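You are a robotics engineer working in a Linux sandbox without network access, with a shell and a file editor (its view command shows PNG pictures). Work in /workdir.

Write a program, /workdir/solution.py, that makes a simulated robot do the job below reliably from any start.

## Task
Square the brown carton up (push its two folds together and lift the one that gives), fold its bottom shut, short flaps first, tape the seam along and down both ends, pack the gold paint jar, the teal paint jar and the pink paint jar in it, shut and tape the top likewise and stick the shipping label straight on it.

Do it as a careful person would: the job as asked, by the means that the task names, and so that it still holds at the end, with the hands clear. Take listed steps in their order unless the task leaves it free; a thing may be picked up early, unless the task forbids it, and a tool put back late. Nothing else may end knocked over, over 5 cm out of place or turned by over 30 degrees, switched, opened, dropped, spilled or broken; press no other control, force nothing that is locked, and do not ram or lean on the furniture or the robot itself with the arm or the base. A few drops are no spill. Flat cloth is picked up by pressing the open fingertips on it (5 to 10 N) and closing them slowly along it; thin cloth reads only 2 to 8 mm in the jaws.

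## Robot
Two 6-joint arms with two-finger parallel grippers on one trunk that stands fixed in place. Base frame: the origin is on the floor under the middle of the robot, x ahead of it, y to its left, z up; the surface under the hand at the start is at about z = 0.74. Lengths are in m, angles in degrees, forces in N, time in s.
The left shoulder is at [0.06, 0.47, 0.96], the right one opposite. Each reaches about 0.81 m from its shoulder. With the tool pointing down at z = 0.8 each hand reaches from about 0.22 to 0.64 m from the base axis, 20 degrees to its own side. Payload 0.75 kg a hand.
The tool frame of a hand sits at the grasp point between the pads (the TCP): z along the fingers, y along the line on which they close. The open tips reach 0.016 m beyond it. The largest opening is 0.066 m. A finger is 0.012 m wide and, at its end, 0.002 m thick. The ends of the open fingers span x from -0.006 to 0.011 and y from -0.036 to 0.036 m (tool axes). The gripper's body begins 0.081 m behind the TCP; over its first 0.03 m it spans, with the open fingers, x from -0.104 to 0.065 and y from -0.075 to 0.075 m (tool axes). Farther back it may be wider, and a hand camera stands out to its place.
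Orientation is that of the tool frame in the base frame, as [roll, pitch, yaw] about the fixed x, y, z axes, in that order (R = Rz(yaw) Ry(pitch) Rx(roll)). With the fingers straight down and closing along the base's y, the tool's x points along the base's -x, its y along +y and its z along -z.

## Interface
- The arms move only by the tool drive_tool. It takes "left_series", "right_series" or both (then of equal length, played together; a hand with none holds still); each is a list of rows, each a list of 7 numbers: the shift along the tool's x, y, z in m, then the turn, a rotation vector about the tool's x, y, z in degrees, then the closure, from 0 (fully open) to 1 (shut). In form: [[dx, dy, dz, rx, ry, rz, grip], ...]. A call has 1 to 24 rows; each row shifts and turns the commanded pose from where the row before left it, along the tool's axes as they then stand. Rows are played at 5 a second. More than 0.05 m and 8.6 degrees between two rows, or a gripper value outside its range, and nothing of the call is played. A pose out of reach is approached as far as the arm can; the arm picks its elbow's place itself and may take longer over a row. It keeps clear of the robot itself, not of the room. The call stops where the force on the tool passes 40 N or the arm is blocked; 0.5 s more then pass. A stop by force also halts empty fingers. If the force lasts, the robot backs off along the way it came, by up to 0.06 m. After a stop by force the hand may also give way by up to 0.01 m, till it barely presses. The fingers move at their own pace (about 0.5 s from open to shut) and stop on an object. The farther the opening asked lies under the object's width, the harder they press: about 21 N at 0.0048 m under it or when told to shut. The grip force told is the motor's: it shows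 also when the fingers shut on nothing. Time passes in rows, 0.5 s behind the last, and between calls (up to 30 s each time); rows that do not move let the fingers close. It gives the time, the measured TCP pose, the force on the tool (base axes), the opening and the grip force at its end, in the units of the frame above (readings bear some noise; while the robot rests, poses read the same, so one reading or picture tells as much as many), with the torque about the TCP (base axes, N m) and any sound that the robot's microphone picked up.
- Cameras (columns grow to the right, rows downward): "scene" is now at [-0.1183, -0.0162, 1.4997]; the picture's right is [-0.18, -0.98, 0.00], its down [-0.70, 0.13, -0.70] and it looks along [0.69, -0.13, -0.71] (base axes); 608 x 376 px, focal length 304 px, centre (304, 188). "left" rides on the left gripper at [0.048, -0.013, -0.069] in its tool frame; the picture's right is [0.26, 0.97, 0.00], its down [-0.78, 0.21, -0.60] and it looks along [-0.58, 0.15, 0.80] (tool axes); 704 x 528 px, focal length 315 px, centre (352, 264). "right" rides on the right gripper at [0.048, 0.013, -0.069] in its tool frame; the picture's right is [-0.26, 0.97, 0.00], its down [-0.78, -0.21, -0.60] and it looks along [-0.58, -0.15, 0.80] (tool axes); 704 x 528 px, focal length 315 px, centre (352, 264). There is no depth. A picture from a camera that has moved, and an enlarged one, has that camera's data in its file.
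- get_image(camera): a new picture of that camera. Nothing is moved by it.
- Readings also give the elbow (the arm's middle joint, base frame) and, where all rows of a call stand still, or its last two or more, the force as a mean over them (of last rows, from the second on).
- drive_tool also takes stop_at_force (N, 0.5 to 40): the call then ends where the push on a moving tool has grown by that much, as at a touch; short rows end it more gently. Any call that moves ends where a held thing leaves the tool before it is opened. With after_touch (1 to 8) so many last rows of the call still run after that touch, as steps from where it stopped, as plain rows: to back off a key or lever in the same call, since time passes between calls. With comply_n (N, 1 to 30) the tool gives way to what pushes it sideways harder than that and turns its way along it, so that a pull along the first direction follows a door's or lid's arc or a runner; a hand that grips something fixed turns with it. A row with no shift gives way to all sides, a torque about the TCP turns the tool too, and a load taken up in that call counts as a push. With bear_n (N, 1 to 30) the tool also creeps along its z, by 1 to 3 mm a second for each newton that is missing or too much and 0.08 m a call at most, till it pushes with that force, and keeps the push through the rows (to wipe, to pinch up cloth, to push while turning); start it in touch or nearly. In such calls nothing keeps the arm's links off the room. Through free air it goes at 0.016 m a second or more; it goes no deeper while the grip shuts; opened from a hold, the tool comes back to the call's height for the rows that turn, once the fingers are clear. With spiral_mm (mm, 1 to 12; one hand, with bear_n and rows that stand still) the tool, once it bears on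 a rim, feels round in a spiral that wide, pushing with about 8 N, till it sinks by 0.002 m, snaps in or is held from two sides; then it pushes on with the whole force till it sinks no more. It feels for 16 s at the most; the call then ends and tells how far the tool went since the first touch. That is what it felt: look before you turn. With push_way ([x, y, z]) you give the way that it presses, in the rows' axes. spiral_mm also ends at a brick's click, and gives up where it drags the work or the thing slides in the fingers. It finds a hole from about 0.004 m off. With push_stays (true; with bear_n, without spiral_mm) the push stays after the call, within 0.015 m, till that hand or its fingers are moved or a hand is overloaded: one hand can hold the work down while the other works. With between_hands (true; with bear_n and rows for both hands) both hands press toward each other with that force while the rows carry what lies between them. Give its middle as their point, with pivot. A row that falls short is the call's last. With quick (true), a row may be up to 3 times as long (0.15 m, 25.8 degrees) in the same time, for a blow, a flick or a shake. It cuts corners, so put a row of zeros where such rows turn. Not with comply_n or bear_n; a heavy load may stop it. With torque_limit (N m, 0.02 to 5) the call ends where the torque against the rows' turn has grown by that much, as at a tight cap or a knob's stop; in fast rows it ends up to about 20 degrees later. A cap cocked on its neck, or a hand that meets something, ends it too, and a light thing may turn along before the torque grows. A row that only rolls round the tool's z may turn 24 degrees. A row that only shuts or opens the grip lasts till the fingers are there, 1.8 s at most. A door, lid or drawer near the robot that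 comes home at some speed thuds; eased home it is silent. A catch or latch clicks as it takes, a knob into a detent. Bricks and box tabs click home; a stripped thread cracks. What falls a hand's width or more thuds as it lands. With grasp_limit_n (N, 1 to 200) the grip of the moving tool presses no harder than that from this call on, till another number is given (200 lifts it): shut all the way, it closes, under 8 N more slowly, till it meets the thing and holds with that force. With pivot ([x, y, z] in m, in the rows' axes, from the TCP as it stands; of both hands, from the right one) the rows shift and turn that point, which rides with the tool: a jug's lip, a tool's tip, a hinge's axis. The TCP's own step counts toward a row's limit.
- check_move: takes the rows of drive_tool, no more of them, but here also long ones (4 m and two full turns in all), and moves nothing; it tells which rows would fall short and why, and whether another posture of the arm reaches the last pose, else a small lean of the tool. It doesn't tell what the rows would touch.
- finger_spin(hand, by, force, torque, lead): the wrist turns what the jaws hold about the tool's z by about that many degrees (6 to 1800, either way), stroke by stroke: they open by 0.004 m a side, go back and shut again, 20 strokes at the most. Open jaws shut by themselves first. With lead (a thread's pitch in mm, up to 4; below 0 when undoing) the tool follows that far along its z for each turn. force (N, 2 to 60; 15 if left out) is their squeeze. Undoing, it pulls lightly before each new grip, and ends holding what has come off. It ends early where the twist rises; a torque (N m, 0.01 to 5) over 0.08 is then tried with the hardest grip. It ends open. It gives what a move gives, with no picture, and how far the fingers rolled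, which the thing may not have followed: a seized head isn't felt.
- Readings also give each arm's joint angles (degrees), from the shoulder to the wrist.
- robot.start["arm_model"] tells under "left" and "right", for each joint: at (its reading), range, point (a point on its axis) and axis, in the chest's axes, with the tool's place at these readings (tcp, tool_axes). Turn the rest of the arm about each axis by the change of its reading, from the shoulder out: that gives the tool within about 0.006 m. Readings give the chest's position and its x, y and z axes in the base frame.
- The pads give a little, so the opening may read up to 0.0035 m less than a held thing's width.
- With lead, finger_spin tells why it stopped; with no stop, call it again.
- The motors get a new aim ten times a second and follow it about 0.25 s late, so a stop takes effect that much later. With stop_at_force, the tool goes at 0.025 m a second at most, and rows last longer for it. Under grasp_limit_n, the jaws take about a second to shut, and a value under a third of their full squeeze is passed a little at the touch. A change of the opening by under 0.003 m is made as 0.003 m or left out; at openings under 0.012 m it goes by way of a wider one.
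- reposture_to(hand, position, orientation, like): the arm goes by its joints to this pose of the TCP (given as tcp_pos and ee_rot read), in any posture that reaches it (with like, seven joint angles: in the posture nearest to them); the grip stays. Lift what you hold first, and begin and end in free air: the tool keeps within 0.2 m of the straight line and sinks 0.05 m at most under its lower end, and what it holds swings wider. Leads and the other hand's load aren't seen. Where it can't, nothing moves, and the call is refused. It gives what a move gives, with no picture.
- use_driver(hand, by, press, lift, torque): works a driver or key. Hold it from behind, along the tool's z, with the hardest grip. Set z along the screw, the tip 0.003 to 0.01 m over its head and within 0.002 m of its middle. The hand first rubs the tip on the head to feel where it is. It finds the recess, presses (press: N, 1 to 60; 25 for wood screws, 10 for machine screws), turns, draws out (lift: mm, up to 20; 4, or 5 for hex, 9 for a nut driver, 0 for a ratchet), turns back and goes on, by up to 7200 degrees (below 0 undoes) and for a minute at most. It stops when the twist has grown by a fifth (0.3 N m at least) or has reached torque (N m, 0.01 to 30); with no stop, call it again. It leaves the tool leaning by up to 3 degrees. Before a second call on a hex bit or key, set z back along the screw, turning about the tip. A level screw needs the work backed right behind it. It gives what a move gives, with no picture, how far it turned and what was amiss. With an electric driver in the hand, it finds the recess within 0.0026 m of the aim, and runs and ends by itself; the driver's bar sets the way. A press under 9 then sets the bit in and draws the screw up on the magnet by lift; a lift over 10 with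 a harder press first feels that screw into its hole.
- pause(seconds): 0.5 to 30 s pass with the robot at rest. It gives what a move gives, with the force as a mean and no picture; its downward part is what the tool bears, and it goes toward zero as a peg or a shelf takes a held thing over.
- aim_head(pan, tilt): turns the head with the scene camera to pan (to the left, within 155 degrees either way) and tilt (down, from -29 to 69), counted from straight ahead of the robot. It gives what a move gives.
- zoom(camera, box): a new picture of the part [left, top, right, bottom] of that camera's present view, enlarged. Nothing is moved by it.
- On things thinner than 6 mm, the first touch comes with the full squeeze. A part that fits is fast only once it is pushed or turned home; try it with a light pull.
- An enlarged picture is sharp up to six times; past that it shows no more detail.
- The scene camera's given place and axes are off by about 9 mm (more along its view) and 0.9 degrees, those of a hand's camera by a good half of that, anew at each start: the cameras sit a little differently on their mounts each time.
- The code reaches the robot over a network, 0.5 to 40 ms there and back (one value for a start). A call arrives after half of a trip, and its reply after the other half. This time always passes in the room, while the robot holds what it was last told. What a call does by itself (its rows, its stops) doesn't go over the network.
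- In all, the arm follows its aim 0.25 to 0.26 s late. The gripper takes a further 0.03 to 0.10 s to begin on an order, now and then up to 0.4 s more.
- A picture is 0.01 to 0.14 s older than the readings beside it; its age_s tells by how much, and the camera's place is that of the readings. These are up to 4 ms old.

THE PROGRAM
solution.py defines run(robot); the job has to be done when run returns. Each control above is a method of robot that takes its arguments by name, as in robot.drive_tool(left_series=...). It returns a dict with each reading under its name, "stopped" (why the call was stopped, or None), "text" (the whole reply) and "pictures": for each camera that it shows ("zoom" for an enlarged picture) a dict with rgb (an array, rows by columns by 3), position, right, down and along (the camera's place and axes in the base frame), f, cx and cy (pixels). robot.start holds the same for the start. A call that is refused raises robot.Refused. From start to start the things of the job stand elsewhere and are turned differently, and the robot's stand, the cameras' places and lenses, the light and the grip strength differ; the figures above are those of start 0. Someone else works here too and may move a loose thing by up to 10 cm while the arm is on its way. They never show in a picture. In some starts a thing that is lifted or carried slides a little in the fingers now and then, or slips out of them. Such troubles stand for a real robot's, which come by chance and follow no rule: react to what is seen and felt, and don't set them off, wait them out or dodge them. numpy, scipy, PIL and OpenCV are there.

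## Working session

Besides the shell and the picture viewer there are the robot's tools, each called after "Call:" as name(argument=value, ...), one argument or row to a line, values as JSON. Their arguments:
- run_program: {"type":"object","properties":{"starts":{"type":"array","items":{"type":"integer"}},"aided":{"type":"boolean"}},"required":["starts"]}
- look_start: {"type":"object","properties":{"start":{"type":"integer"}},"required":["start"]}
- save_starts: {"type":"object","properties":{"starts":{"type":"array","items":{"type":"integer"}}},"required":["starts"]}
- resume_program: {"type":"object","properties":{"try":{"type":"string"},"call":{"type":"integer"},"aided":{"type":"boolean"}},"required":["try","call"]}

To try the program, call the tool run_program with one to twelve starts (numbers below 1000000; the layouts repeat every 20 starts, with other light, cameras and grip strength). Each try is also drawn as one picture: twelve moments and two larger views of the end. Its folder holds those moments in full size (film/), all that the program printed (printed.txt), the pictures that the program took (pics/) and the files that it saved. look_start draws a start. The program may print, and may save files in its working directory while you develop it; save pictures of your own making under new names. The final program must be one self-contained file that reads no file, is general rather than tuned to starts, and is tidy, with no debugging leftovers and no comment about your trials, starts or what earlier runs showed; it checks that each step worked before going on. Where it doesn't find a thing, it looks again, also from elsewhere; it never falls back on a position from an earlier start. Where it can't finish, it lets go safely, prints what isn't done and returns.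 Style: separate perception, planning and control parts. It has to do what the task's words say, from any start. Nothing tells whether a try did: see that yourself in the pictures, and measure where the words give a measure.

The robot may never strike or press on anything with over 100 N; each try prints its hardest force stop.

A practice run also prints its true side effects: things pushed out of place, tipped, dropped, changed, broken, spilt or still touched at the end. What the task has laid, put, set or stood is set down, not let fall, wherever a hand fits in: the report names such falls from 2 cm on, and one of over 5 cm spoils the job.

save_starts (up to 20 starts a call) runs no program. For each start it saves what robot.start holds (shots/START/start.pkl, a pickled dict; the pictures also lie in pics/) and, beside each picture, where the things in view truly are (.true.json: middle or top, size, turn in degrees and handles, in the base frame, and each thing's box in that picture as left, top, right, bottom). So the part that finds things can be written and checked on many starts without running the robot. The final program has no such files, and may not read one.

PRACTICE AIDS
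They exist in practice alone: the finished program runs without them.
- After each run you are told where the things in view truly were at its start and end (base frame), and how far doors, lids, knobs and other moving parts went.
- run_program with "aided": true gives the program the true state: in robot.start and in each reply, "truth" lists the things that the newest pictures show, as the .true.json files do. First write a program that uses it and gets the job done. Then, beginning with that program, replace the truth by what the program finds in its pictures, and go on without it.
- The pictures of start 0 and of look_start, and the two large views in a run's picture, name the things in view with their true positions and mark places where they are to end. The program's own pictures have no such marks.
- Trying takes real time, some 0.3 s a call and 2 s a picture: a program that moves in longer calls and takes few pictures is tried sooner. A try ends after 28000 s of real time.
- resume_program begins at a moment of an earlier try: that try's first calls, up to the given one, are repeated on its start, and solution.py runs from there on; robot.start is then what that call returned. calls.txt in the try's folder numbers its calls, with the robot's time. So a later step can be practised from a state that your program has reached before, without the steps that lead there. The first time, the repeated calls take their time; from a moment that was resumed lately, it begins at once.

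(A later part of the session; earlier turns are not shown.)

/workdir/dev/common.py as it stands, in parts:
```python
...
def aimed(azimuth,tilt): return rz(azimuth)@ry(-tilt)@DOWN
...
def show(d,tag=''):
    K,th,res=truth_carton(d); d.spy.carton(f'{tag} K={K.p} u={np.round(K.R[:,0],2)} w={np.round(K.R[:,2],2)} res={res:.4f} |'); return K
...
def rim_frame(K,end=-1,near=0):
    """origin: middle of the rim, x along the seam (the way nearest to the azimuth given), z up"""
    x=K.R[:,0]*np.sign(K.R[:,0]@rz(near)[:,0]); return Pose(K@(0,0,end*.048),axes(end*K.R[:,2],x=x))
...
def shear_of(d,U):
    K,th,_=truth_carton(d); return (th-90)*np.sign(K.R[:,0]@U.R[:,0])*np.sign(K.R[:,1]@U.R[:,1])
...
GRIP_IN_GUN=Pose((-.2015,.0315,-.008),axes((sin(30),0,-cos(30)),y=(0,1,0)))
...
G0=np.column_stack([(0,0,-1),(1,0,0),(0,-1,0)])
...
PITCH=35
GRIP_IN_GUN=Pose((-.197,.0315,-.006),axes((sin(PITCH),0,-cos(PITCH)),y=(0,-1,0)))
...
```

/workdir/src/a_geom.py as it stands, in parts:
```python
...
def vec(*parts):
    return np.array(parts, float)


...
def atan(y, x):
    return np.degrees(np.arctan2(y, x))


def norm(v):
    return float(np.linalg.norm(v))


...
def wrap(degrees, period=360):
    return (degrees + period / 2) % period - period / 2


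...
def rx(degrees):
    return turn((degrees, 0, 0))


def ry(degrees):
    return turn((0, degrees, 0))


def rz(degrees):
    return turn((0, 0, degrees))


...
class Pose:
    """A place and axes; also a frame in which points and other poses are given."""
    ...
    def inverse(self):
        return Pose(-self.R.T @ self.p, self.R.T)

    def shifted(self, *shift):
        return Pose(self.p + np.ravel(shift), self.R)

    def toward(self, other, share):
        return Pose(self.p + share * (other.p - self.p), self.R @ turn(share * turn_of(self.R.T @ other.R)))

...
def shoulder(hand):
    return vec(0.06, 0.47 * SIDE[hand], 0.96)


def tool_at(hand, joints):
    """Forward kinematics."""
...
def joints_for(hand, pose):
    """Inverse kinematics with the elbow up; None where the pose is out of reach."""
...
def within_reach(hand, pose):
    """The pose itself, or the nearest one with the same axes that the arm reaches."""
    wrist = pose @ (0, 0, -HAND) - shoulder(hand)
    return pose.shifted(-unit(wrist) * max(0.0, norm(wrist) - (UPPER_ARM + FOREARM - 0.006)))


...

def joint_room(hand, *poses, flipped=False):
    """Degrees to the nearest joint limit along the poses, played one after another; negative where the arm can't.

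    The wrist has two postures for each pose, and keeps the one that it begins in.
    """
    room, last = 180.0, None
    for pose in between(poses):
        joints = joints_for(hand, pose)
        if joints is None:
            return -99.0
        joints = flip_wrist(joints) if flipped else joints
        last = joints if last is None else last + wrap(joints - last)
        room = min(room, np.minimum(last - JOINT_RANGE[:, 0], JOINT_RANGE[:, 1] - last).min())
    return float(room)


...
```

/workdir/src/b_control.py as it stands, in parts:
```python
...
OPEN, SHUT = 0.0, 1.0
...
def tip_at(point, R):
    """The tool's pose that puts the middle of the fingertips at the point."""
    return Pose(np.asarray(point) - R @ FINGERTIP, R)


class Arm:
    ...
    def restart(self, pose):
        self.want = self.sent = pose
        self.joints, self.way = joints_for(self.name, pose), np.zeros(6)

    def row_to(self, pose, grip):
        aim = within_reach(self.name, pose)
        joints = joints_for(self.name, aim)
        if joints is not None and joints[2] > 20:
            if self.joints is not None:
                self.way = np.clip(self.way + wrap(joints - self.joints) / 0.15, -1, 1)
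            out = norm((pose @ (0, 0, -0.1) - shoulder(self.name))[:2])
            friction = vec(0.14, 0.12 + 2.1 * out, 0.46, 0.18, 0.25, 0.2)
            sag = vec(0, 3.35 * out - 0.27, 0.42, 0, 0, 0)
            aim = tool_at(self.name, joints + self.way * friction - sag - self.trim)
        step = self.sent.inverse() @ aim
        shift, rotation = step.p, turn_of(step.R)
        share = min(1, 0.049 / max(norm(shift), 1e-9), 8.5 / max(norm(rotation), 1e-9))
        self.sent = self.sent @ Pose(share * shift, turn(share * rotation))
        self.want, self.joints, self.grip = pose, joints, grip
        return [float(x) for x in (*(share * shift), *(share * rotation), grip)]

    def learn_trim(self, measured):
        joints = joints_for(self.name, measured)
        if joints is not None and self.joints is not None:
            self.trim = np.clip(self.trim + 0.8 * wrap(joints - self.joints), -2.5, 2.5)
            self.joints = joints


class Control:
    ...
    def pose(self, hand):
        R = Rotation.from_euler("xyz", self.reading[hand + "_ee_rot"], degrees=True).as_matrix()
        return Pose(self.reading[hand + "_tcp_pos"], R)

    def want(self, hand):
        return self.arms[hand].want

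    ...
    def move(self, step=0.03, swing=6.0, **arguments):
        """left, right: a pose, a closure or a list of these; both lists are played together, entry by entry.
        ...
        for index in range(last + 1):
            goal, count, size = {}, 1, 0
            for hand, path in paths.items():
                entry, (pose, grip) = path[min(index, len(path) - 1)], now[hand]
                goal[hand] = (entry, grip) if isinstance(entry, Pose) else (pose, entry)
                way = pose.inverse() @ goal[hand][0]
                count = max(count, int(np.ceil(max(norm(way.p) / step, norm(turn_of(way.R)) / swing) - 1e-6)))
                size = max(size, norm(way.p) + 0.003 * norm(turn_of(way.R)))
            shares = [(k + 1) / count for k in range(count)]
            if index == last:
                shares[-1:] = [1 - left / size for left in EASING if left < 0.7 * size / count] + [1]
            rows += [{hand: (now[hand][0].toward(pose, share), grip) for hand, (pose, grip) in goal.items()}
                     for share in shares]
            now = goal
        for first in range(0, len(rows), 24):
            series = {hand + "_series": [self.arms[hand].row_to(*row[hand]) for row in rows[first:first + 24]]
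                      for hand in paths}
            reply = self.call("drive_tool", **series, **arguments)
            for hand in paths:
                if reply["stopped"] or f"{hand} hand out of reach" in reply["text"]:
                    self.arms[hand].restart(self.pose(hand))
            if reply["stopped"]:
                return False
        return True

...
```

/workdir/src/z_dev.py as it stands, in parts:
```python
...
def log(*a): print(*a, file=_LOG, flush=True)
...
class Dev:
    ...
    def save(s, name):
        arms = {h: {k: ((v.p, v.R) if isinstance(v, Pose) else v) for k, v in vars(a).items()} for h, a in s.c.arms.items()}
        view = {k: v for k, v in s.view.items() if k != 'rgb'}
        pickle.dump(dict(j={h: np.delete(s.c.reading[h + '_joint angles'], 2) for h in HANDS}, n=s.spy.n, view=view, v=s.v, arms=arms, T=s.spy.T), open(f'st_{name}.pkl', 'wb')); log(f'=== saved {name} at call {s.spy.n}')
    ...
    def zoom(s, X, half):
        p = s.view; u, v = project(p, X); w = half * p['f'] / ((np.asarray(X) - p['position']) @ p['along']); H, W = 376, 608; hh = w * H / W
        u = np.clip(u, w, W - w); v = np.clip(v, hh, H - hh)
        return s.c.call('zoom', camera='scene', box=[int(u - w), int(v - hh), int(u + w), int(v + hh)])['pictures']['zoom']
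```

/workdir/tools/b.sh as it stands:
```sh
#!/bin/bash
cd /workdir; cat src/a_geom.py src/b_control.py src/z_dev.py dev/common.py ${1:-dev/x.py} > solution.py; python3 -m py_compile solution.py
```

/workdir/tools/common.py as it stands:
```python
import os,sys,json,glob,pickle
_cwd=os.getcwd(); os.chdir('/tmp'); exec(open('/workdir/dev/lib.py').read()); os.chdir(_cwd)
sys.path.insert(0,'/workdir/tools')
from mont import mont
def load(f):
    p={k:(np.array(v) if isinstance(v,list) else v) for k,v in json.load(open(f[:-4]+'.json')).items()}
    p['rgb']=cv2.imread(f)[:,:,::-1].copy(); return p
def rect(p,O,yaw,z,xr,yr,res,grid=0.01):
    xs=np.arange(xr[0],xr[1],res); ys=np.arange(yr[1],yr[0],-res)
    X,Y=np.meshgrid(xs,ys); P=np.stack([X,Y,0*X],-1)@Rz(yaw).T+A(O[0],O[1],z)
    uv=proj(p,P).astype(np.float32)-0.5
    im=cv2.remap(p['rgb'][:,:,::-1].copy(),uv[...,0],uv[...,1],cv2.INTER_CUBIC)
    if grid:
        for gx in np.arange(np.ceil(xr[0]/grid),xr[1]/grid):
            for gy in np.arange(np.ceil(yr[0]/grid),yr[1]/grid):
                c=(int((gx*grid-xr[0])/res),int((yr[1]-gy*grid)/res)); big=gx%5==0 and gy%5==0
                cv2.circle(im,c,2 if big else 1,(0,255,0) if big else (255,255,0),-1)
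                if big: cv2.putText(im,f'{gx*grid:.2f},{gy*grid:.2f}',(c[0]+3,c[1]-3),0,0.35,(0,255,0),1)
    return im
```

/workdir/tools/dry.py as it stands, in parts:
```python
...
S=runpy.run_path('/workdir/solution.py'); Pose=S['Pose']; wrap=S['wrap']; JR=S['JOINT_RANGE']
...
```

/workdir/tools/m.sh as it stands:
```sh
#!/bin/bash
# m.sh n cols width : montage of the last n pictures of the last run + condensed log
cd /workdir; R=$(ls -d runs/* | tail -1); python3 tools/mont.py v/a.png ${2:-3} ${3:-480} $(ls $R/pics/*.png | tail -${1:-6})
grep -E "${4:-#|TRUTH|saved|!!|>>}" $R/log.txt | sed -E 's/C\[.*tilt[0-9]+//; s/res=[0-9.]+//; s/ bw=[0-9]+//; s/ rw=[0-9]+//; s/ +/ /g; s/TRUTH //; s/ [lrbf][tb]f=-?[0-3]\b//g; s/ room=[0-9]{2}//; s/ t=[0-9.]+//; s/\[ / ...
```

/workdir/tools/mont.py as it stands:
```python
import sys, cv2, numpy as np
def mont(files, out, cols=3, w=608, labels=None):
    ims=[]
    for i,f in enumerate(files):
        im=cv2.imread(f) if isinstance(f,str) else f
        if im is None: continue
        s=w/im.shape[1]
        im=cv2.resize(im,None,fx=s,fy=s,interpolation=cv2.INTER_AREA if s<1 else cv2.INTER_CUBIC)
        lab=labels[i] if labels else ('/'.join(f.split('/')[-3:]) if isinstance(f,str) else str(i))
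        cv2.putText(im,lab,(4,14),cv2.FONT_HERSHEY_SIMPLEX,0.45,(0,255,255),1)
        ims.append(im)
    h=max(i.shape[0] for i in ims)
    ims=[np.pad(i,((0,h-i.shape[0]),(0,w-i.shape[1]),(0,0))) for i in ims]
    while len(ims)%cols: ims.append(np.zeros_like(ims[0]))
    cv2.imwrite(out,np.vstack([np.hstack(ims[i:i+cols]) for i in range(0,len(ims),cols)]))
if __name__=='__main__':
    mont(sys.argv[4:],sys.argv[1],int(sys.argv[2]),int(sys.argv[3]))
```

```bash
cd /workdir; tools/m.sh 6 3 440
```

```text
 start K=[0.3669 -0.05 0.8643] u=[-0.68 0.73 -0.01] w=[0.02 0. -1. ] | bbf=88 fbf=90 ftf=9 lbf=90 lw=87 rbf=90
#172 r p=[0.435 -0.429 0.988] e=[0 1 0] r=[0 0 0] F=[1 1 -2] w=0.066 g=0
#173 r p=[0.444 -0.39 0.914] e=[0 0 0] r=[0 0 0] F=[2 1 3] w=0.066 g=0
#174 r p=[0.436 -0.429 0.867] e=[1 1 -1] r=[0 0 0] F=[2 -1 3] w=0.066 g=0
 >> [-0.4, 2.5, 0.0, 136.5, 57.6, 15.0, 104.6]
#175 r p=[0.436 -0.429 0.817] e=[1 1 -1] r=[0 0 0] F=[1 1 2] w=0.066 g=0
#176 r p=[0.438 -0.431 0.762] e=[3 -1 -1] r=[0 0 0] F=[-5 0 4] w=0.0217 g=22
 >> gripped no gun
#178 r p=[0.434 -0.43 0.775] e=[-1 0 -87] r=[13 -21 -13] F=[0 -2 -6] w=0.0217 g=22
 !! None ["right hand out of reach, approached as far as the arm can: row 2 (row 2: the arm can't take that pose from this posture; short by 0.006 m and 2.0 degrees)"]
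 >> 30 no gun
#179 r p=[0.438 -0.429 0.942] e=[4 1 15] r=[0 -3 0] F=[-13 -4 -7] w=0.0217 g=23
 >> 58 no gun
#181 r p=[0.43 -0.427 1.105] e=[-5 3 15] r=[0 -3 0] F=[10 3 2] w=0.0217 g=22
#182 r p=[0.43 -0.427 1.104] e=[-5 3 14] r=[0 -2 0] F=[10 3 1] w=0.0217 g=22
 >> spun no gun
#183 r p=[0.552 -0.252 1.167] e=[-9 3 16] r=[-1 -2 1] F=[-11 -3 -9] w=0.0217 g=22
 >> over gun in hand: handle off [12. -5. 11.] pitch 11.1 pry 1.7
#186 r p=[0.539 -0.232 1.058] e=[-4 1 17] r=[-1 -3 1] F=[2 0 2] w=0.0217 g=22
#187 r p=[0.542 -0.233 1.043] e=[-2 1 2] r=[0 0 1] F=[0 1 -1] w=0.0217 g=22
#188 r p=[0.542 -0.233 1.04 ] e=[-1 1 0] r=[0 0 0] F=[-1 0 0] w=0.0217 g=22
 >> behind gun in hand: handle off [12. -5. 13.] pitch 11.2 pry 1.6
=== saved gun at call 191
```

View /workdir/v/a.png

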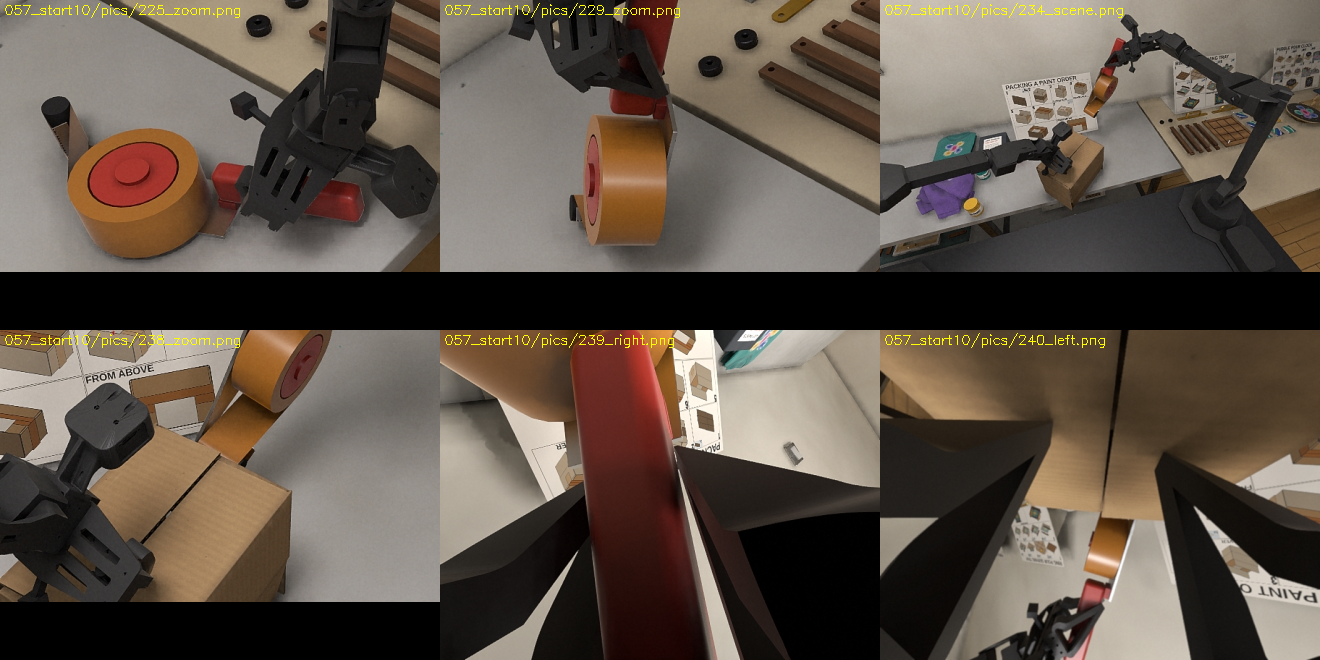

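```bash
cd /workdir; python3 - <<'E'
s=open('src/b_control.py').read()
s=s.replace('''    def row_to(self, pose, grip):
        aim = within_reach(self.name, pose)
        joints = joints_for(self.name, aim)
        if joints is not None and joints[2] > 20:
            if self.joints is not None:
                self.way = np.clip(self.way + wrap(joints - self.joints) / 0.15, -1, 1)
            out = norm((pose @ (0, 0, -0.1) - shoulder(self.name))[:2])
            friction = vec(0.14, 0.12 + 2.1 * out, 0.46, 0.18, 0.25, 0.2)
            sag = vec(0, 3.35 * out - 0.27, 0.42, 0, 0, 0)
            aim = tool_at(self.name, joints + self.way * friction - sag - self.trim)
        step = self.sent.inverse() @ aim
''','''    def led(self, pose):
        """What to ask for so that the tool comes to rest at the pose."""
        joints = joints_for(self.name, within_reach(self.name, pose))
        out = norm((pose @ (0, 0, -0.1) - shoulder(self.name))[:2])
        friction = vec(0.14, 0.12 + 2.1 * out, 0.46, 0.18, 0.25, 0.2)
        sag = vec(0, 3.35 * out - 0.27, 0.42, 0, 0, 0)
        return tool_at(self.name, joints + self.way * friction - sag - self.trim)

    def row_to(self, pose, grip):
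        joints = joints_for(self.name, within_reach(self.name, pose))
        self.way = np.clip(self.way + wrap(joints - self.joints) / 0.15, -1, 1)
        step = self.sent.inverse() @ self.led(pose)
''')
s=s.replace('''        self.joints, self.way = joints_for(self.name, pose), np.zeros(6)
''','''        self.joints, self.way = joints_for(self.name, within_reach(self.name, pose)), np.zeros(6)
''')
s=s.replace('''        joints = joints_for(self.name, measured)
        if joints is not None and self.joints is not None:
            self.trim = np.clip(self.trim + 0.8 * wrap(joints - self.joints), -2.5, 2.5)
            self.joints = joints
''','''        joints = joints_for(self.name, within_reach(self.name, measured))
        self.trim = np.clip(self.trim + 0.8 * wrap(joints - self.joints), -2.5, 2.5)
        self.joints = joints
''')
s=s.replace('''            shares = [(k + 1) / count for k in range(count)]
''','''                count = max(count, int(np.ceil(wrist_travel(hand, pose, goal[hand][0]) / 9)))
            shares = [(k + 1) / count for k in range(count)]
''')
s=s.replace('''                if reply["stopped"] or f"{hand} hand out of reach" in reply["text"]:
                    self.arms[hand].restart(self.pose(hand))
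''','''                arm = self.arms[hand]
                if reply["stopped"]:
                    arm.restart(self.pose(hand))
                elif f"{hand} hand out of reach" in reply["text"]:
                    arm.want, arm.sent = self.pose(hand), arm.led(self.pose(hand))
''')
open('src/b_control.py','w').write(s)
s=open('src/a_geom.py').read()
s=s.replace('''def joint_room(''','''def wrist_travel(hand, first, second):
    """Degrees that the forearm would twist between two poses at its fastest pace; it whirls near a straight wrist."""
    twists = [joints_for(hand, within_reach(hand, first.toward(second, k / 4)))[3] for k in range(5)]
    return 4 * np.abs(wrap(np.diff(twists), 180)).max()


def joint_room(''')
open('src/a_geom.py','w').write(s)
s=open('dev/common.py').read()
s+='''
def true_grip(d):
    g=d.spy.fresh['red tape gun']; Gm=d.c.pose('right')@GRIP_IN_GUN.inverse(); I=Gm.inverse(); a,b=I@g['centre'],I@g['handles'][0]; e=a-b
    R=ry(atan(-e[2],e[0]))@rz(atan(e[1],norm(e[::2]))-10); return Pose((a+b)/2-R@(-.188,.042,0),R).inverse()@GRIP_IN_GUN
def gun_at(U,u,z,lean,v=0,grip=GRIP_IN_GUN): return U@Pose((u,v,z),ry(-lean)@G0)@grip
def roller_true(d,U):
    if 'red tape gun' not in d.spy.fresh: return
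    G=U.inverse()@d.c.pose('right')@true_grip(d).inverse(); n=G.R[:,0]; return f"roller {np.round(G.p*1000)} lean {atan(n[0],-n[2]):.0f} side {atan(n[1],norm(n[::2])):.0f}"
'''
open('dev/common.py','w').write(s)
E
cat > dev/x.py <<'E'
def run(robot):
    d=Dev(robot,'/workdir/runs/057_start10/st_gun.pkl'); c=d.c
    K=show(d,'start'); U=rim_frame(K,near=-45); g=true_grip(d) if robot.start['text'] else GRIP_IN_GUN
    G=lambda u,z,l:gun_at(U,u,z,l,grip=g)
    for u,l in ((.118,-20),(.11,-20),(.102,-20),(.094,-20),(.086,-20),(.075,-20)):
        log('   >> TRY',u,l)
        c.move(right=G(.14,-.05,l),step=.02); log('   >>',roller_true(d,U)); c.move(right=G(u,-.05,l),step=.005); log('   >>',roller_true(d,U)); t=c.reading['text']
        c.move(right=[G(.13,-.05,l),G(.185,-.05,l)],step=.008); t+=c.reading['text']
        if 'heard' in t: break
    d.zoom(U@(.12,0,.0),.11); show(d,'end'); c.move(right=G(.185,0,l),step=.008); d.zoom(U@(.12,0,.0),.11)
E
tools/b.sh; python3 tools/dry.py
```

```text
dry ok 21 calls
```

Call:
resume_program(
  try="057_start10",
  call=191,
  aided=true,
)

```text
start 10: the program ran to its end; ended at 446 s after 21 calls; force stops 0; side effects: order carton back bottom is still touched; order carton front bottom is still touched; order gun is still touched; picture: runs/058_start10/film.png
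truly, at the start (base frame, m): brown carton middle [0.402, 0.021, 0.742], turned -88.0 degrees; gold paint jar middle [0.402, 0.213, 0.772], turned -104.0 degrees; brown carton inside top [0.36, 0.02, 0.818], turned -88.0 degrees; teal paint jar middle [0.441, 0.288, 0.772], turned -21.0 degrees; pink paint jar middle [0.544, 0.166, 0.772], turned 41.0 degrees; shipping label middle [0.601, 0.278, 0.815], turned -87.0 degrees; brown carton back bottom flap middle [0.32, -0.131, 0.751], turned to 0.0 degrees (shut 90.0, open 0.0); brown carton back wall middle [0.406, -0.129, 0.751], turned to 178.0 degrees (shut 90.0, open 0.0); brown carton front bottom flap middle [0.316, 0.019, 0.742], turned to 0.0 degrees (shut 90.0, open 0.0); brown carton left bottom flap middle [0.319, 0.054, 0.748], turned to 0.0 degrees (shut 90.0, open 0.0); brown carton left wall middle [0.401, 0.056, 0.748], turned to 2.0 degrees (shut 90.0, open 0.0); brown carton back top flap middle [0.492, -0.127, 0.751], turned to 0.0 degrees (shut 90.0, open 0.0); brown carton front top flap middle [0.488, 0.023, 0.742], turned to 0.0 degrees (shut 90.0, open 0.0); brown carton left top flap middle [0.484, 0.058, 0.748], turned to 0.0 degrees (shut 90.0, open 0.0); purple t-shirt middle [0.449, 0.453, 0.761], its own corners (two of the hem, then the upper outer ends) [[0.406, 0.445, 0.745], [0.392, 0.472, 0.742], [0.435, 0.408, 0.741], [0.392, 0.527, 0.741]], the middle of its top edge [0.488, 0.442, 0.746], 27% lying open; label feeder middle [0.627, 0.279, 0.777], turned -87.0 degrees
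truly, at the end (base frame, m): brown carton middle [0.307, -0.102, 0.863], turned -46.0 degrees; gold paint jar middle [0.337, 0.337, 0.772], turned -93.0 degrees; brown carton inside top [0.362, -0.05, 0.906], turned -46.0 degrees; teal paint jar middle [0.502, 0.326, 0.772], turned -21.0 degrees; shipping label middle [0.601, 0.278, 0.815], turned -87.0 degrees; brown carton left bottom flap middle [0.312, 0.0, 0.907], turned to 90.0 degrees (shut 90.0, open 0.0); brown carton front bottom flap middle [0.334, -0.076, 0.911], turned to 90.3 degrees (shut 90.0, open 0.0); brown carton back bottom flap middle [0.394, -0.028, 0.914], turned to 87.8 degrees (shut 90.0, open 0.0); red tape gun middle [0.558, -0.255, 1.025], turned 118.0 degrees; brown carton left wall middle [0.287, 0.029, 0.863], turned to 87.4 degrees (shut 90.0, open 0.0); brown carton back wall middle [0.422, -0.001, 0.865], turned to 92.6 degrees (shut 90.0, open 0.0); brown carton right bottom flap middle [0.416, -0.104, 0.908], turned to 90.1 degrees (shut 90.0, open 0.0); brown carton right wall middle [0.442, -0.133, 0.864], turned to 87.4 degrees (shut 90.0, open 0.0); brown carton left top flap middle [0.289, 0.029, 0.781], turned to 0.9 degrees (shut 90.0, open 0.0); brown carton front top flap middle [0.313, -0.097, 0.777], turned to 10.5 degrees (shut 90.0, open 0.0); brown carton back top flap middle [0.424, 0.0, 0.778], turned to -1.9 degrees (shut 90.0, open 0.0)
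truly, parts that move: brown carton back bottom flap turns from 90 (shut) to 0 (open) degrees: 0 at the start, 0 to 87.8 on the way, 87.8 at the end; brown carton back wall turns from 90 (shut) to 0 (open) degrees: 178 at the start, 92.6 to 178 on the way, 92.6 at the end; brown carton front bottom flap turns from 90 (shut) to 0 (open) degrees: 0 at the start, 0 to 90.3 on the way, 90.3 at the end; brown carton left bottom flap turns from 90 (shut) to 0 (open) degrees: 0 at the start, 0 to 90 on the way, 90 at the end; brown carton left wall turns from 90 (shut) to 0 (open) degrees: 2 at the start, 2 to 87.4 on the way, 87.4 at the end; brown carton back top flap turns from 90 (shut) to 0 (open) degrees: 0 at the start, -1.9 to 0 on the way, -1.9 at the end; brown carton front top flap turns from 90 (shut) to 0 (open) degrees: 0 at the start, 0 to 10.5 on the way, 10.5 at the end; brown carton left top flap turns from 90 (shut) to 0 (open) degrees: 0 at the start, 0 to 1 on the way, 0.9 at the end
```

```bash
cd /workdir; tools/m.sh 2 2 400
```

```text
 start K=[0.3655 -0.052 0.8641] u=[-0.68 0.73 -0.01] w=[0.02 0. -1. ] | bbf=88 fbf=90 ftf=10 lbf=90 lw=87 rbf=90
 >> TRY 0.118 -20
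#192 r p=[0.537 -0.222 1.047] e=[-1 0 0] r=[0 0 0] F=[-12 -3 -8] w=0.0217 g=22
 >> roller [140. -0. -50.] lean -20 side -0
#193 r p=[0.526 -0.21 1.046] e=[3 -4 -1] r=[-1 -1 0] F=[15 2 -1] w=0.0217 g=23
 >> roller [128. 0. -54.] lean -18 side -0
#194 r p=[0.569 -0.254 1.048] e=[-1 1 1] r=[0 0 0] F=[-14 -1 -8] w=0.0217 g=22
 >> TRY 0.11 -20
#195 r p=[0.539 -0.221 1.046] e=[0 1 -1] r=[0 0 0] F=[15 4 -3] w=0.0217 g=22
 >> roller [141. 4. -52.] lean -20 side 0
#196 r p=[0.522 -0.206 1.046] e=[4 -6 0] r=[-1 -2 0] F=[16 0 -2] w=0.0217 g=22
 >> roller [127. 4. -55.] lean -17 side 1
#197 r p=[0.569 -0.254 1.048] e=[0 1 0] r=[0 0 0] F=[-15 -2 -7] w=0.0217 g=21
 >> TRY 0.102 -20
#198 r p=[0.539 -0.222 1.046] e=[0 0 -2] r=[0 0 0] F=[16 3 -2] w=0.0217 g=22
 >> roller [145. 1. -55.] lean -18 side -0
#199 r p=[0.516 -0.201 1.045] e=[4 -7 -2] r=[-1 -2 0] F=[17 2 -2] w=0.0222 g=22
 >> roller [128. 3. -61.] lean -14 side 1
#200 r p=[0.569 -0.254 1.049] e=[0 1 1] r=[0 0 0] F=[-15 -2 -8] w=0.022 g=22
 >> TRY 0.094 -20
#201 r p=[0.539 -0.221 1.047] e=[0 1 0] r=[0 0 0] F=[14 3 -2] w=0.022 g=22
 >> roller [147. 8. -55.] lean -18 side 2
#202 r p=[0.511 -0.196 1.045] e=[4 -7 -2] r=[-2 -2 0] F=[16 0 -3] w=0.023 g=22
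 >> roller [127. 8. -65.] lean -12 side 2
#203 r p=[0.568 -0.254 1.048] e=[-1 1 1] r=[0 0 0] F=[-14 -1 -9] w=0.022 g=22
 >> TRY 0.086 -20
#204 r p=[0.538 -0.222 1.046] e=[-1 0 -1] r=[0 0 0] F=[15 3 -3] w=0.022 g=22
 >> roller [145. 7. -57.] lean -18 side 2
#205 r p=[0.508 -0.191 1.046] e=[6 -9 -1] r=[-2 -3 0] F=[18 0 -2] w=0.0232 g=22
 >> roller [127. 9. -68.] lean -10 side 2
#206 r p=[0.569 -0.253 1.05 ] e=[0 2 2] r=[0 0 0] F=[-11 -2 -6] w=0.0222 g=22
 >> TRY 0.075 -20
#207 r p=[0.538 -0.221 1.046] e=[-1 1 -1] r=[0 0 0] F=[14 3 -3] w=0.0222 g=22
 >> roller [147. 14. -60.] lean -17 side 3
#208 r p=[0.503 -0.184 1.045] e=[9 -10 -2] r=[-2 -3 0] F=[18 0 -2] w=0.0238 g=22
 >> roller [128. 13. -73.] lean -8 side 3
#209 r p=[0.568 -0.253 1.049] e=[-1 2 1] r=[0 0 0] F=[-14 -1 -8] w=0.0225 g=22
 end K=[0.3645 -0.0518 0.8638] u=[-0.69 0.72 -0.01] w=[0.01 0. -1. ] | bbf=88 fbf=90 ftf=10 lbf=90 lw=87 rbf=90
#211 r p=[0.566 -0.254 1.098] e=[-2 1 0] r=[0 0 0] F=[-1 0 -11] w=0.0225 g=22
```

View /workdir/v/a.png

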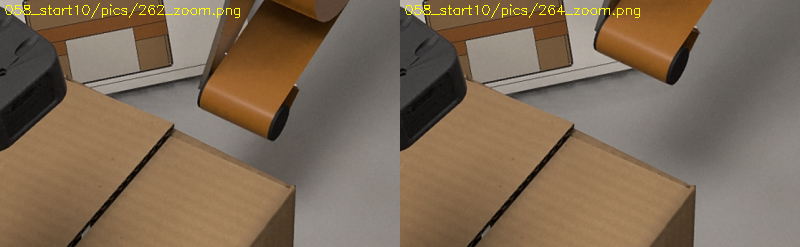

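```bash
cd /workdir; cat > dev/x.py <<'E'
def run(robot):
    d=Dev(robot,'/workdir/runs/057_start10/st_gun.pkl'); c=d.c
    K=show(d,'start'); U=rim_frame(K,near=-45); g=true_grip(d) if robot.start['text'] else GRIP_IN_GUN
    G=lambda u,z,l:gun_at(U,u,z,l,grip=g)
    for u,l,z in ((.105,-38,-.045),(.105,-20,-.045),(.105,-38,-.03),(.105,-20,-.03),(.105,-38,-.018),(.105,-20,-.018),(.09,-38,-.03),(.09,-5,-.03)):
        log('   >> TRY',u,l,z)
        c.move(right=G(.14,z,l),step=.02); g=true_grip(d) if robot.start['text'] else g
        c.move(right=[G(.13,z,l),G(u,z,l)],step=.005); log('   >>',roller_true(d,U)); t=c.reading['text']
        c.move(right=G(u,z+.012,l),step=.004); log('   >>',roller_true(d,U)); t+=c.reading['text']
        c.move(right=[G(.13,z+.012,l),G(.185,z+.012,l)],step=.008); t+=c.reading['text']
        if 'heard' in t: break
    d.zoom(U@(.12,0,.0),.11); show(d,'end'); c.move(right=G(.185,0.02,l),step=.008); d.zoom(U@(.12,0,.0),.11)
E
tools/b.sh; python3 tools/dry.py
```

```text
dry ok 35 calls
```

Call:
resume_program(
  try="057_start10",
  call=191,
  aided=true,
)

```text
start 10: the program ran to its end; ended at 421 s after 11 calls; force stops 0; side effects: order carton back bottom is still touched; order carton front bottom is still touched; order gun is still touched; picture: runs/059_start10/film.png
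truly, at the start (base frame, m): brown carton middle [0.402, 0.021, 0.742], turned -88.0 degrees; gold paint jar middle [0.402, 0.213, 0.772], turned -104.0 degrees; brown carton inside top [0.36, 0.02, 0.818], turned -88.0 degrees; teal paint jar middle [0.441, 0.288, 0.772], turned -21.0 degrees; pink paint jar middle [0.544, 0.166, 0.772], turned 41.0 degrees; shipping label middle [0.601, 0.278, 0.815], turned -87.0 degrees; brown carton back bottom flap middle [0.32, -0.131, 0.751], turned to 0.0 degrees (shut 90.0, open 0.0); brown carton back wall middle [0.406, -0.129, 0.751], turned to 178.0 degrees (shut 90.0, open 0.0); brown carton front bottom flap middle [0.316, 0.019, 0.742], turned to 0.0 degrees (shut 90.0, open 0.0); brown carton left bottom flap middle [0.319, 0.054, 0.748], turned to 0.0 degrees (shut 90.0, open 0.0); brown carton left wall middle [0.401, 0.056, 0.748], turned to 2.0 degrees (shut 90.0, open 0.0); brown carton back top flap middle [0.492, -0.127, 0.751], turned to 0.0 degrees (shut 90.0, open 0.0); brown carton front top flap middle [0.488, 0.023, 0.742], turned to 0.0 degrees (shut 90.0, open 0.0); brown carton left top flap middle [0.484, 0.058, 0.748], turned to 0.0 degrees (shut 90.0, open 0.0); purple t-shirt middle [0.449, 0.453, 0.761], its own corners (two of the hem, then the upper outer ends) [[0.406, 0.445, 0.745], [0.392, 0.472, 0.742], [0.435, 0.408, 0.741], [0.392, 0.527, 0.741]], the middle of its top edge [0.488, 0.442, 0.746], 27% lying open; label feeder middle [0.627, 0.279, 0.777], turned -87.0 degrees
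truly, at the end (base frame, m): brown carton middle [0.306, -0.102, 0.863], turned -47.0 degrees; gold paint jar middle [0.337, 0.337, 0.772], turned -93.0 degrees; brown carton inside top [0.362, -0.05, 0.906], turned -47.0 degrees; teal paint jar middle [0.502, 0.326, 0.772], turned -21.0 degrees; shipping label middle [0.601, 0.278, 0.815], turned -87.0 degrees; brown carton left bottom flap middle [0.313, 0.001, 0.907], turned to 90.0 degrees (shut 90.0, open 0.0); brown carton front bottom flap middle [0.334, -0.076, 0.911], turned to 90.3 degrees (shut 90.0, open 0.0); brown carton back bottom flap middle [0.395, -0.029, 0.914], turned to 87.8 degrees (shut 90.0, open 0.0); red tape gun middle [0.553, -0.258, 1.049], turned 131.0 degrees; brown carton left wall middle [0.289, 0.03, 0.863], turned to 87.4 degrees (shut 90.0, open 0.0); brown carton back wall middle [0.424, -0.003, 0.865], turned to 92.6 degrees (shut 90.0, open 0.0); brown carton right bottom flap middle [0.415, -0.105, 0.909], turned to 90.1 degrees (shut 90.0, open 0.0); brown carton right wall middle [0.441, -0.134, 0.865], turned to 87.4 degrees (shut 90.0, open 0.0); brown carton left top flap middle [0.291, 0.03, 0.78], turned to 0.9 degrees (shut 90.0, open 0.0); brown carton front top flap middle [0.313, -0.097, 0.777], turned to 10.2 degrees (shut 90.0, open 0.0); brown carton back top flap middle [0.426, -0.002, 0.779], turned to -1.9 degrees (shut 90.0, open 0.0)
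truly, parts that move: brown carton back bottom flap turns from 90 (shut) to 0 (open) degrees: 0 at the start, 0 to 87.8 on the way, 87.8 at the end; brown carton back wall turns from 90 (shut) to 0 (open) degrees: 178 at the start, 92.6 to 178 on the way, 92.6 at the end; brown carton front bottom flap turns from 90 (shut) to 0 (open) degrees: 0 at the start, 0 to 90.3 on the way, 90.3 at the end; brown carton left bottom flap turns from 90 (shut) to 0 (open) degrees: 0 at the start, 0 to 90 on the way, 90 at the end; brown carton left wall turns from 90 (shut) to 0 (open) degrees: 2 at the start, 2 to 87.4 on the way, 87.4 at the end; brown carton back top flap turns from 90 (shut) to 0 (open) degrees: 0 at the start, -1.9 to 0 on the way, -1.9 at the end; brown carton front top flap turns from 90 (shut) to 0 (open) degrees: 0 at the start, 0 to 10.2 on the way, 10.2 at the end; brown carton left top flap turns from 90 (shut) to 0 (open) degrees: 0 at the start, 0 to 1 on the way, 0.9 at the end
```

```bash
cd /workdir; tools/m.sh 2 2 400 '>>|!!|TRUTH'
```

```text
 start K=[0.3655 -0.052 0.8641] u=[-0.68 0.73 -0.01] w=[0.02 0. -1. ] | bbf=88 fbf=90 ftf=10 lbf=90 lw=87 rbf=90
 >> TRY 0.105 -38 -0.045
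 >> roller [128. 1. -57.] lean -33 side 1
 >> roller [128. 0. -49.] lean -32 side 1
 >> TRY 0.105 -20 -0.045
 !! None ['heard: rip']
 >> roller [127. -2. -53.] lean -16 side -0
 >> roller [128. -4. -45.] lean -15 side -1
 end K=[0.365 -0.0524 0.8641] u=[-0.68 0.73 -0.01] w=[0.02 0. -1. ] | bbf=88 fbf=90 ftf=10 lbf=90 lw=87 rbf=90
```

View /workdir/v/a.png

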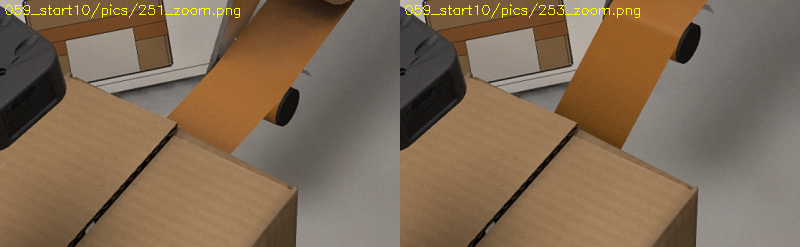

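```bash
cd /workdir; ls runs/059_start10/film; tail -12 runs/059_start10/calls.txt; grep -E '#|!!|TRY' runs/059_start10/log.txt | cut -c1-120
```

```text
00_402s.png
01_402s.png
02_402s.png
03_402s.png
04_402s.png
05_402s.png
06_421s.png
07_421s.png
08_421s.png
09_421s.png
10_421s.png
11_421s.png
191 402.0 s get_image
192 404.0 s drive_tool
193 406.3 s drive_tool
194 407.6 s drive_tool
195 410.5 s drive_tool
196 412.8 s drive_tool
197 414.9 s drive_tool
198 416.2 s drive_tool
199 419.1 s drive_tool
200 419.1 s zoom
201 421.2 s drive_tool
202 421.2 s zoom
   >> TRY 0.105 -38 -0.045
#192 t=404.0 r p=[ 0.575 -0.26   1.013] e=[1 0 1] r=[ 0 -1  0] F=[-15   0  -6] w=0.0217 g=23 room=44
#193 t=406.3 r p=[ 0.556 -0.243  1.016] e=[ 7 -9  1] r=[-1 -2  0] F=[17 -2 -4] w=0.0222 g=21 room=48
#194 t=407.6 r p=[ 0.553 -0.241  1.026] e=[ 4 -7  0] r=[-1 -2  0] F=[  1  -2 -11] w=0.0225 g=22 room=49
#195 t=410.5 r p=[ 0.605 -0.293  1.03 ] e=[1 0 3] r=[0 0 0] F=[-17   1  -8] w=0.0225 g=22 room=39
   >> TRY 0.105 -20 -0.045
#196 t=412.8 r p=[ 0.536 -0.221  1.055] e=[0 1 0] r=[0 0 0] F=[15  3 -1] w=0.022 g=22 room=56
#197 t=414.9 r p=[ 0.519 -0.205  1.051] e=[ 5 -7 -1] r=[-1 -2  0] F=[16  0 -2] w=0.0225 g=22 room=57
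   !! None ['heard: rip']
#198 t=416.2 r p=[ 0.518 -0.203  1.061] e=[ 3 -5 -3] r=[-2 -2  0] F=[  2  -3 -13] w=0.0227 g=22 room=58
#199 t=419.1 r p=[ 0.567 -0.256  1.066] e=[-2  1  1] r=[0 0 0] F=[-16  -2  -9] w=0.0225 g=22 room=50
#201 t=421.2 r p=[ 0.566 -0.256  1.117] e=[-2  0  0] r=[0 0 0] F=[-13  -2 -11] w=0.0225 g=22 room=50
```

```bash
cd /workdir; sed -i 's/^def gun_at(U,u,z,lean,v=0,grip=GRIP_IN_GUN): return U@Pose((u,v,z),ry(-lean)@G0)@grip/def gun_at(U,u,z,lean,v=0,grip=GRIP_IN_GUN,yaw=0): return U@Pose((u,v,z),rz(yaw)@ry(-lean)@G0)@grip/' dev/common.py; cat > dev/x.py <<'E'
def run(robot):
    d=Dev(robot,'/workdir/runs/057_start10/st_gun.pkl'); c=d.c
    K=show(d,'start'); U=rim_frame(K,near=-45); g=true_grip(d) if robot.start['text'] else GRIP_IN_GUN; log('   >> shear',shear_of(d,U))
    G=lambda u,z,l:gun_at(U,u,z,l,grip=g,yaw=yaw)
    for u,l,z,yaw in ((.108,-20,-.06,-7),(.108,-20,-.06,7),(.122,-30,-.03,-5),(.117,-30,-.03,-5),(.112,-30,-.03,-5),(.107,-30,-.03,-5),(.1,-30,-.03,-5),(.11,-15,-.03,-5),(.1,-15,-.03,-5)):
        log('   >> TRY',u,l,z,yaw)
        c.move(right=G(.14,z,l),step=.02); g=true_grip(d) if robot.start['text'] else g
        c.move(right=[G(.13,z,l),G(u,z,l)],step=.005); log('   >>',roller_true(d,U),d.spy.fresh.get('red tape gun',{}).get('size')); t=c.reading['text']
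        c.move(right=[G(.13,z,l),G(.185,z,l)],step=.008); t+=c.reading['text']; d.zoom(U@(.12,0,.0),.11)
        if 'heard' in t: break
E
tools/b.sh; python3 tools/dry.py
```

```text
dry ok 36 calls
```

Call:
resume_program(
  try="057_start10",
  call=191,
  aided=true,
)

```text
start 10: the program ran to its end; ended at 439 s after 24 calls; force stops 0; side effects: order carton back bottom is still touched; order carton front bottom is still touched; order gun is still touched; picture: runs/060_start10/film.png
truly, at the start (base frame, m): brown carton middle [0.402, 0.021, 0.742], turned -88.0 degrees; gold paint jar middle [0.402, 0.213, 0.772], turned -104.0 degrees; brown carton inside top [0.36, 0.02, 0.818], turned -88.0 degrees; teal paint jar middle [0.441, 0.288, 0.772], turned -21.0 degrees; pink paint jar middle [0.544, 0.166, 0.772], turned 41.0 degrees; shipping label middle [0.601, 0.278, 0.815], turned -87.0 degrees; brown carton back bottom flap middle [0.32, -0.131, 0.751], turned to 0.0 degrees (shut 90.0, open 0.0); brown carton back wall middle [0.406, -0.129, 0.751], turned to 178.0 degrees (shut 90.0, open 0.0); brown carton front bottom flap middle [0.316, 0.019, 0.742], turned to 0.0 degrees (shut 90.0, open 0.0); brown carton left bottom flap middle [0.319, 0.054, 0.748], turned to 0.0 degrees (shut 90.0, open 0.0); brown carton left wall middle [0.401, 0.056, 0.748], turned to 2.0 degrees (shut 90.0, open 0.0); brown carton back top flap middle [0.492, -0.127, 0.751], turned to 0.0 degrees (shut 90.0, open 0.0); brown carton front top flap middle [0.488, 0.023, 0.742], turned to 0.0 degrees (shut 90.0, open 0.0); brown carton left top flap middle [0.484, 0.058, 0.748], turned to 0.0 degrees (shut 90.0, open 0.0); purple t-shirt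 middle [0.449, 0.453, 0.761], its own corners (two of the hem, then the upper outer ends) [[0.406, 0.445, 0.745], [0.392, 0.472, 0.742], [0.435, 0.408, 0.741], [0.392, 0.527, 0.741]], the middle of its top edge [0.488, 0.442, 0.746], 27% lying open; label feeder middle [0.627, 0.279, 0.777], turned -87.0 degrees
truly, at the end (base frame, m): brown carton middle [0.306, -0.102, 0.863], turned -47.0 degrees; gold paint jar middle [0.337, 0.337, 0.772], turned -93.0 degrees; brown carton inside top [0.362, -0.05, 0.906], turned -47.0 degrees; teal paint jar middle [0.502, 0.326, 0.772], turned -21.0 degrees; shipping label middle [0.601, 0.278, 0.815], turned -87.0 degrees; brown carton left bottom flap middle [0.313, 0.001, 0.907], turned to 90.0 degrees (shut 90.0, open 0.0); brown carton front bottom flap middle [0.333, -0.076, 0.911], turned to 90.3 degrees (shut 90.0, open 0.0); brown carton back bottom flap middle [0.394, -0.029, 0.914], turned to 87.8 degrees (shut 90.0, open 0.0); red tape gun middle [0.562, -0.279, 0.983], turned 126.0 degrees; brown carton left wall middle [0.289, 0.03, 0.863], turned to 87.4 degrees (shut 90.0, open 0.0); brown carton back wall middle [0.423, -0.003, 0.865], turned to 92.6 degrees (shut 90.0, open 0.0); brown carton right bottom flap middle [0.415, -0.106, 0.909], turned to 90.1 degrees (shut 90.0, open 0.0); brown carton right wall middle [0.44, -0.135, 0.865], turned to 87.4 degrees (shut 90.0, open 0.0); brown carton left top flap middle [0.291, 0.029, 0.78], turned to 0.9 degrees (shut 90.0, open 0.0); brown carton front top flap middle [0.312, -0.097, 0.777], turned to 10.3 degrees (shut 90.0, open 0.0); brown carton back top flap middle [0.426, -0.002, 0.779], turned to -1.9 degrees (shut 90.0, open 0.0)
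truly, parts that move: brown carton back bottom flap turns from 90 (shut) to 0 (open) degrees: 0 at the start, 0 to 87.8 on the way, 87.8 at the end; brown carton back wall turns from 90 (shut) to 0 (open) degrees: 178 at the start, 92.6 to 178 on the way, 92.6 at the end; brown carton front bottom flap turns from 90 (shut) to 0 (open) degrees: 0 at the start, 0 to 90.3 on the way, 90.3 at the end; brown carton left bottom flap turns from 90 (shut) to 0 (open) degrees: 0 at the start, 0 to 90 on the way, 90 at the end; brown carton left wall turns from 90 (shut) to 0 (open) degrees: 2 at the start, 2 to 87.4 on the way, 87.4 at the end; brown carton back top flap turns from 90 (shut) to 0 (open) degrees: 0 at the start, -1.9 to 0 on the way, -1.9 at the end; brown carton front top flap turns from 90 (shut) to 0 (open) degrees: 0 at the start, 0 to 10.3 on the way, 10.3 at the end; brown carton left top flap turns from 90 (shut) to 0 (open) degrees: 0 at the start, 0 to 1 on the way, 0.9 at the end
```

```bash
cd /workdir; tools/m.sh 6 6 250 '>>|!!|TRUTH'
```

```text
 start K=[0.3655 -0.052 0.8641] u=[-0.68 0.73 -0.01] w=[0.02 0. -1. ] | bbf=88 fbf=90 ftf=10 lbf=90 lw=87 rbf=90
 >> shear 2.5999999999999943
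 >> TRY 0.108 -20 -0.06 -7
 >> roller [128. 1. -68.] lean -16 side 3 [0.307, 0.125, 0.058]
 >> TRY 0.108 -20 -0.06 7
 >> roller [129. 1. -68.] lean -16 side -2 [0.307, 0.125, 0.058]
 >> TRY 0.122 -30 -0.03 -5
 >> roller [127. -1. -31.] lean -29 side 2 [0.307, 0.125, 0.058]
 >> TRY 0.117 -30 -0.03 -5
 >> roller [128. 0. -33.] lean -28 side 3 [0.307, 0.125, 0.058]
 >> TRY 0.112 -30 -0.03 -5
 >> roller [125. -0. -33.] lean -28 side 3 [0.307, 0.125, 0.058]
 >> TRY 0.107 -30 -0.03 -5
 !! None ['heard: rip']
 >> roller [128. 1. -39.] lean -25 side 3 [0.307, 0.125, 0.058]
```

View /workdir/v/a.png

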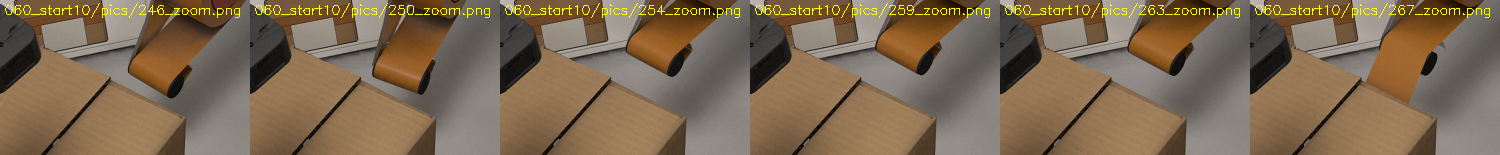

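```bash
cd /workdir
cat > dev/x.py <<'E'
def run(robot):
    d=Dev(robot,'/workdir/runs/057_start10/st_gun.pkl'); c=d.c
    K=show(d,'start'); U=rim_frame(K,near=-45); g=true_grip(d) if robot.start['text'] else GRIP_IN_GUN
    def to(*pts,step=.005,z=None):
        c.move(right=[gun_at(U,*p,grip=g) for p in pts],step=step,swing=3); log('   >>',pts[-1],roller_true(d,U))
        if z is not None: d.zoom(U@(z,0,.0),.14); show(d)
    to((.14,-.036,-38),step=.02); to((.13,-.036,-38),(.098,-.036,-38)); to((.098,.010,-36)); to((.105,.016,-33),(.10,.010,-28),step=.003); to((.08,.008,-20),(.04,.008,0),z=.08)
    RS=U.R@rx(-33)@aimed(0,15); S=lambda z,u=-.01:tip_at(U@(u,.055,z),RS)
    L=c.want('left'); c.move(left=[L.shifted(0,0,.02),L.shifted(0,0,.04),SHUT,S(.035,-.03),S(.02)],step=.01); show(d,'left up')
    c.move(left=S(-.014),step=.006); show(d,'left down')
    to((0,.008,15),(-.05,.008,35),(-.1,.008,52),step=.008,z=-.04); d.save('topend')
    to((-.115,.008,55),(-.118,.002,55),(-.108,-.006,55),step=.003); to((-.105,-.04,55),z=-.08); d.save('down')
    for l,u in ((45,-.11),(35,-.115),(25,-.12),(15,-.125)): to((u,-.045,l))
    d.zoom(U@(-.08,0,.0),.14)
    to((-.16,-.055,15),z=-.08); to((-.18,.03,25),step=.01,z=-.08); d.save('taped')
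E
tools/b.sh; python3 tools/dry.py
```

```text
dry ok 24 calls
```

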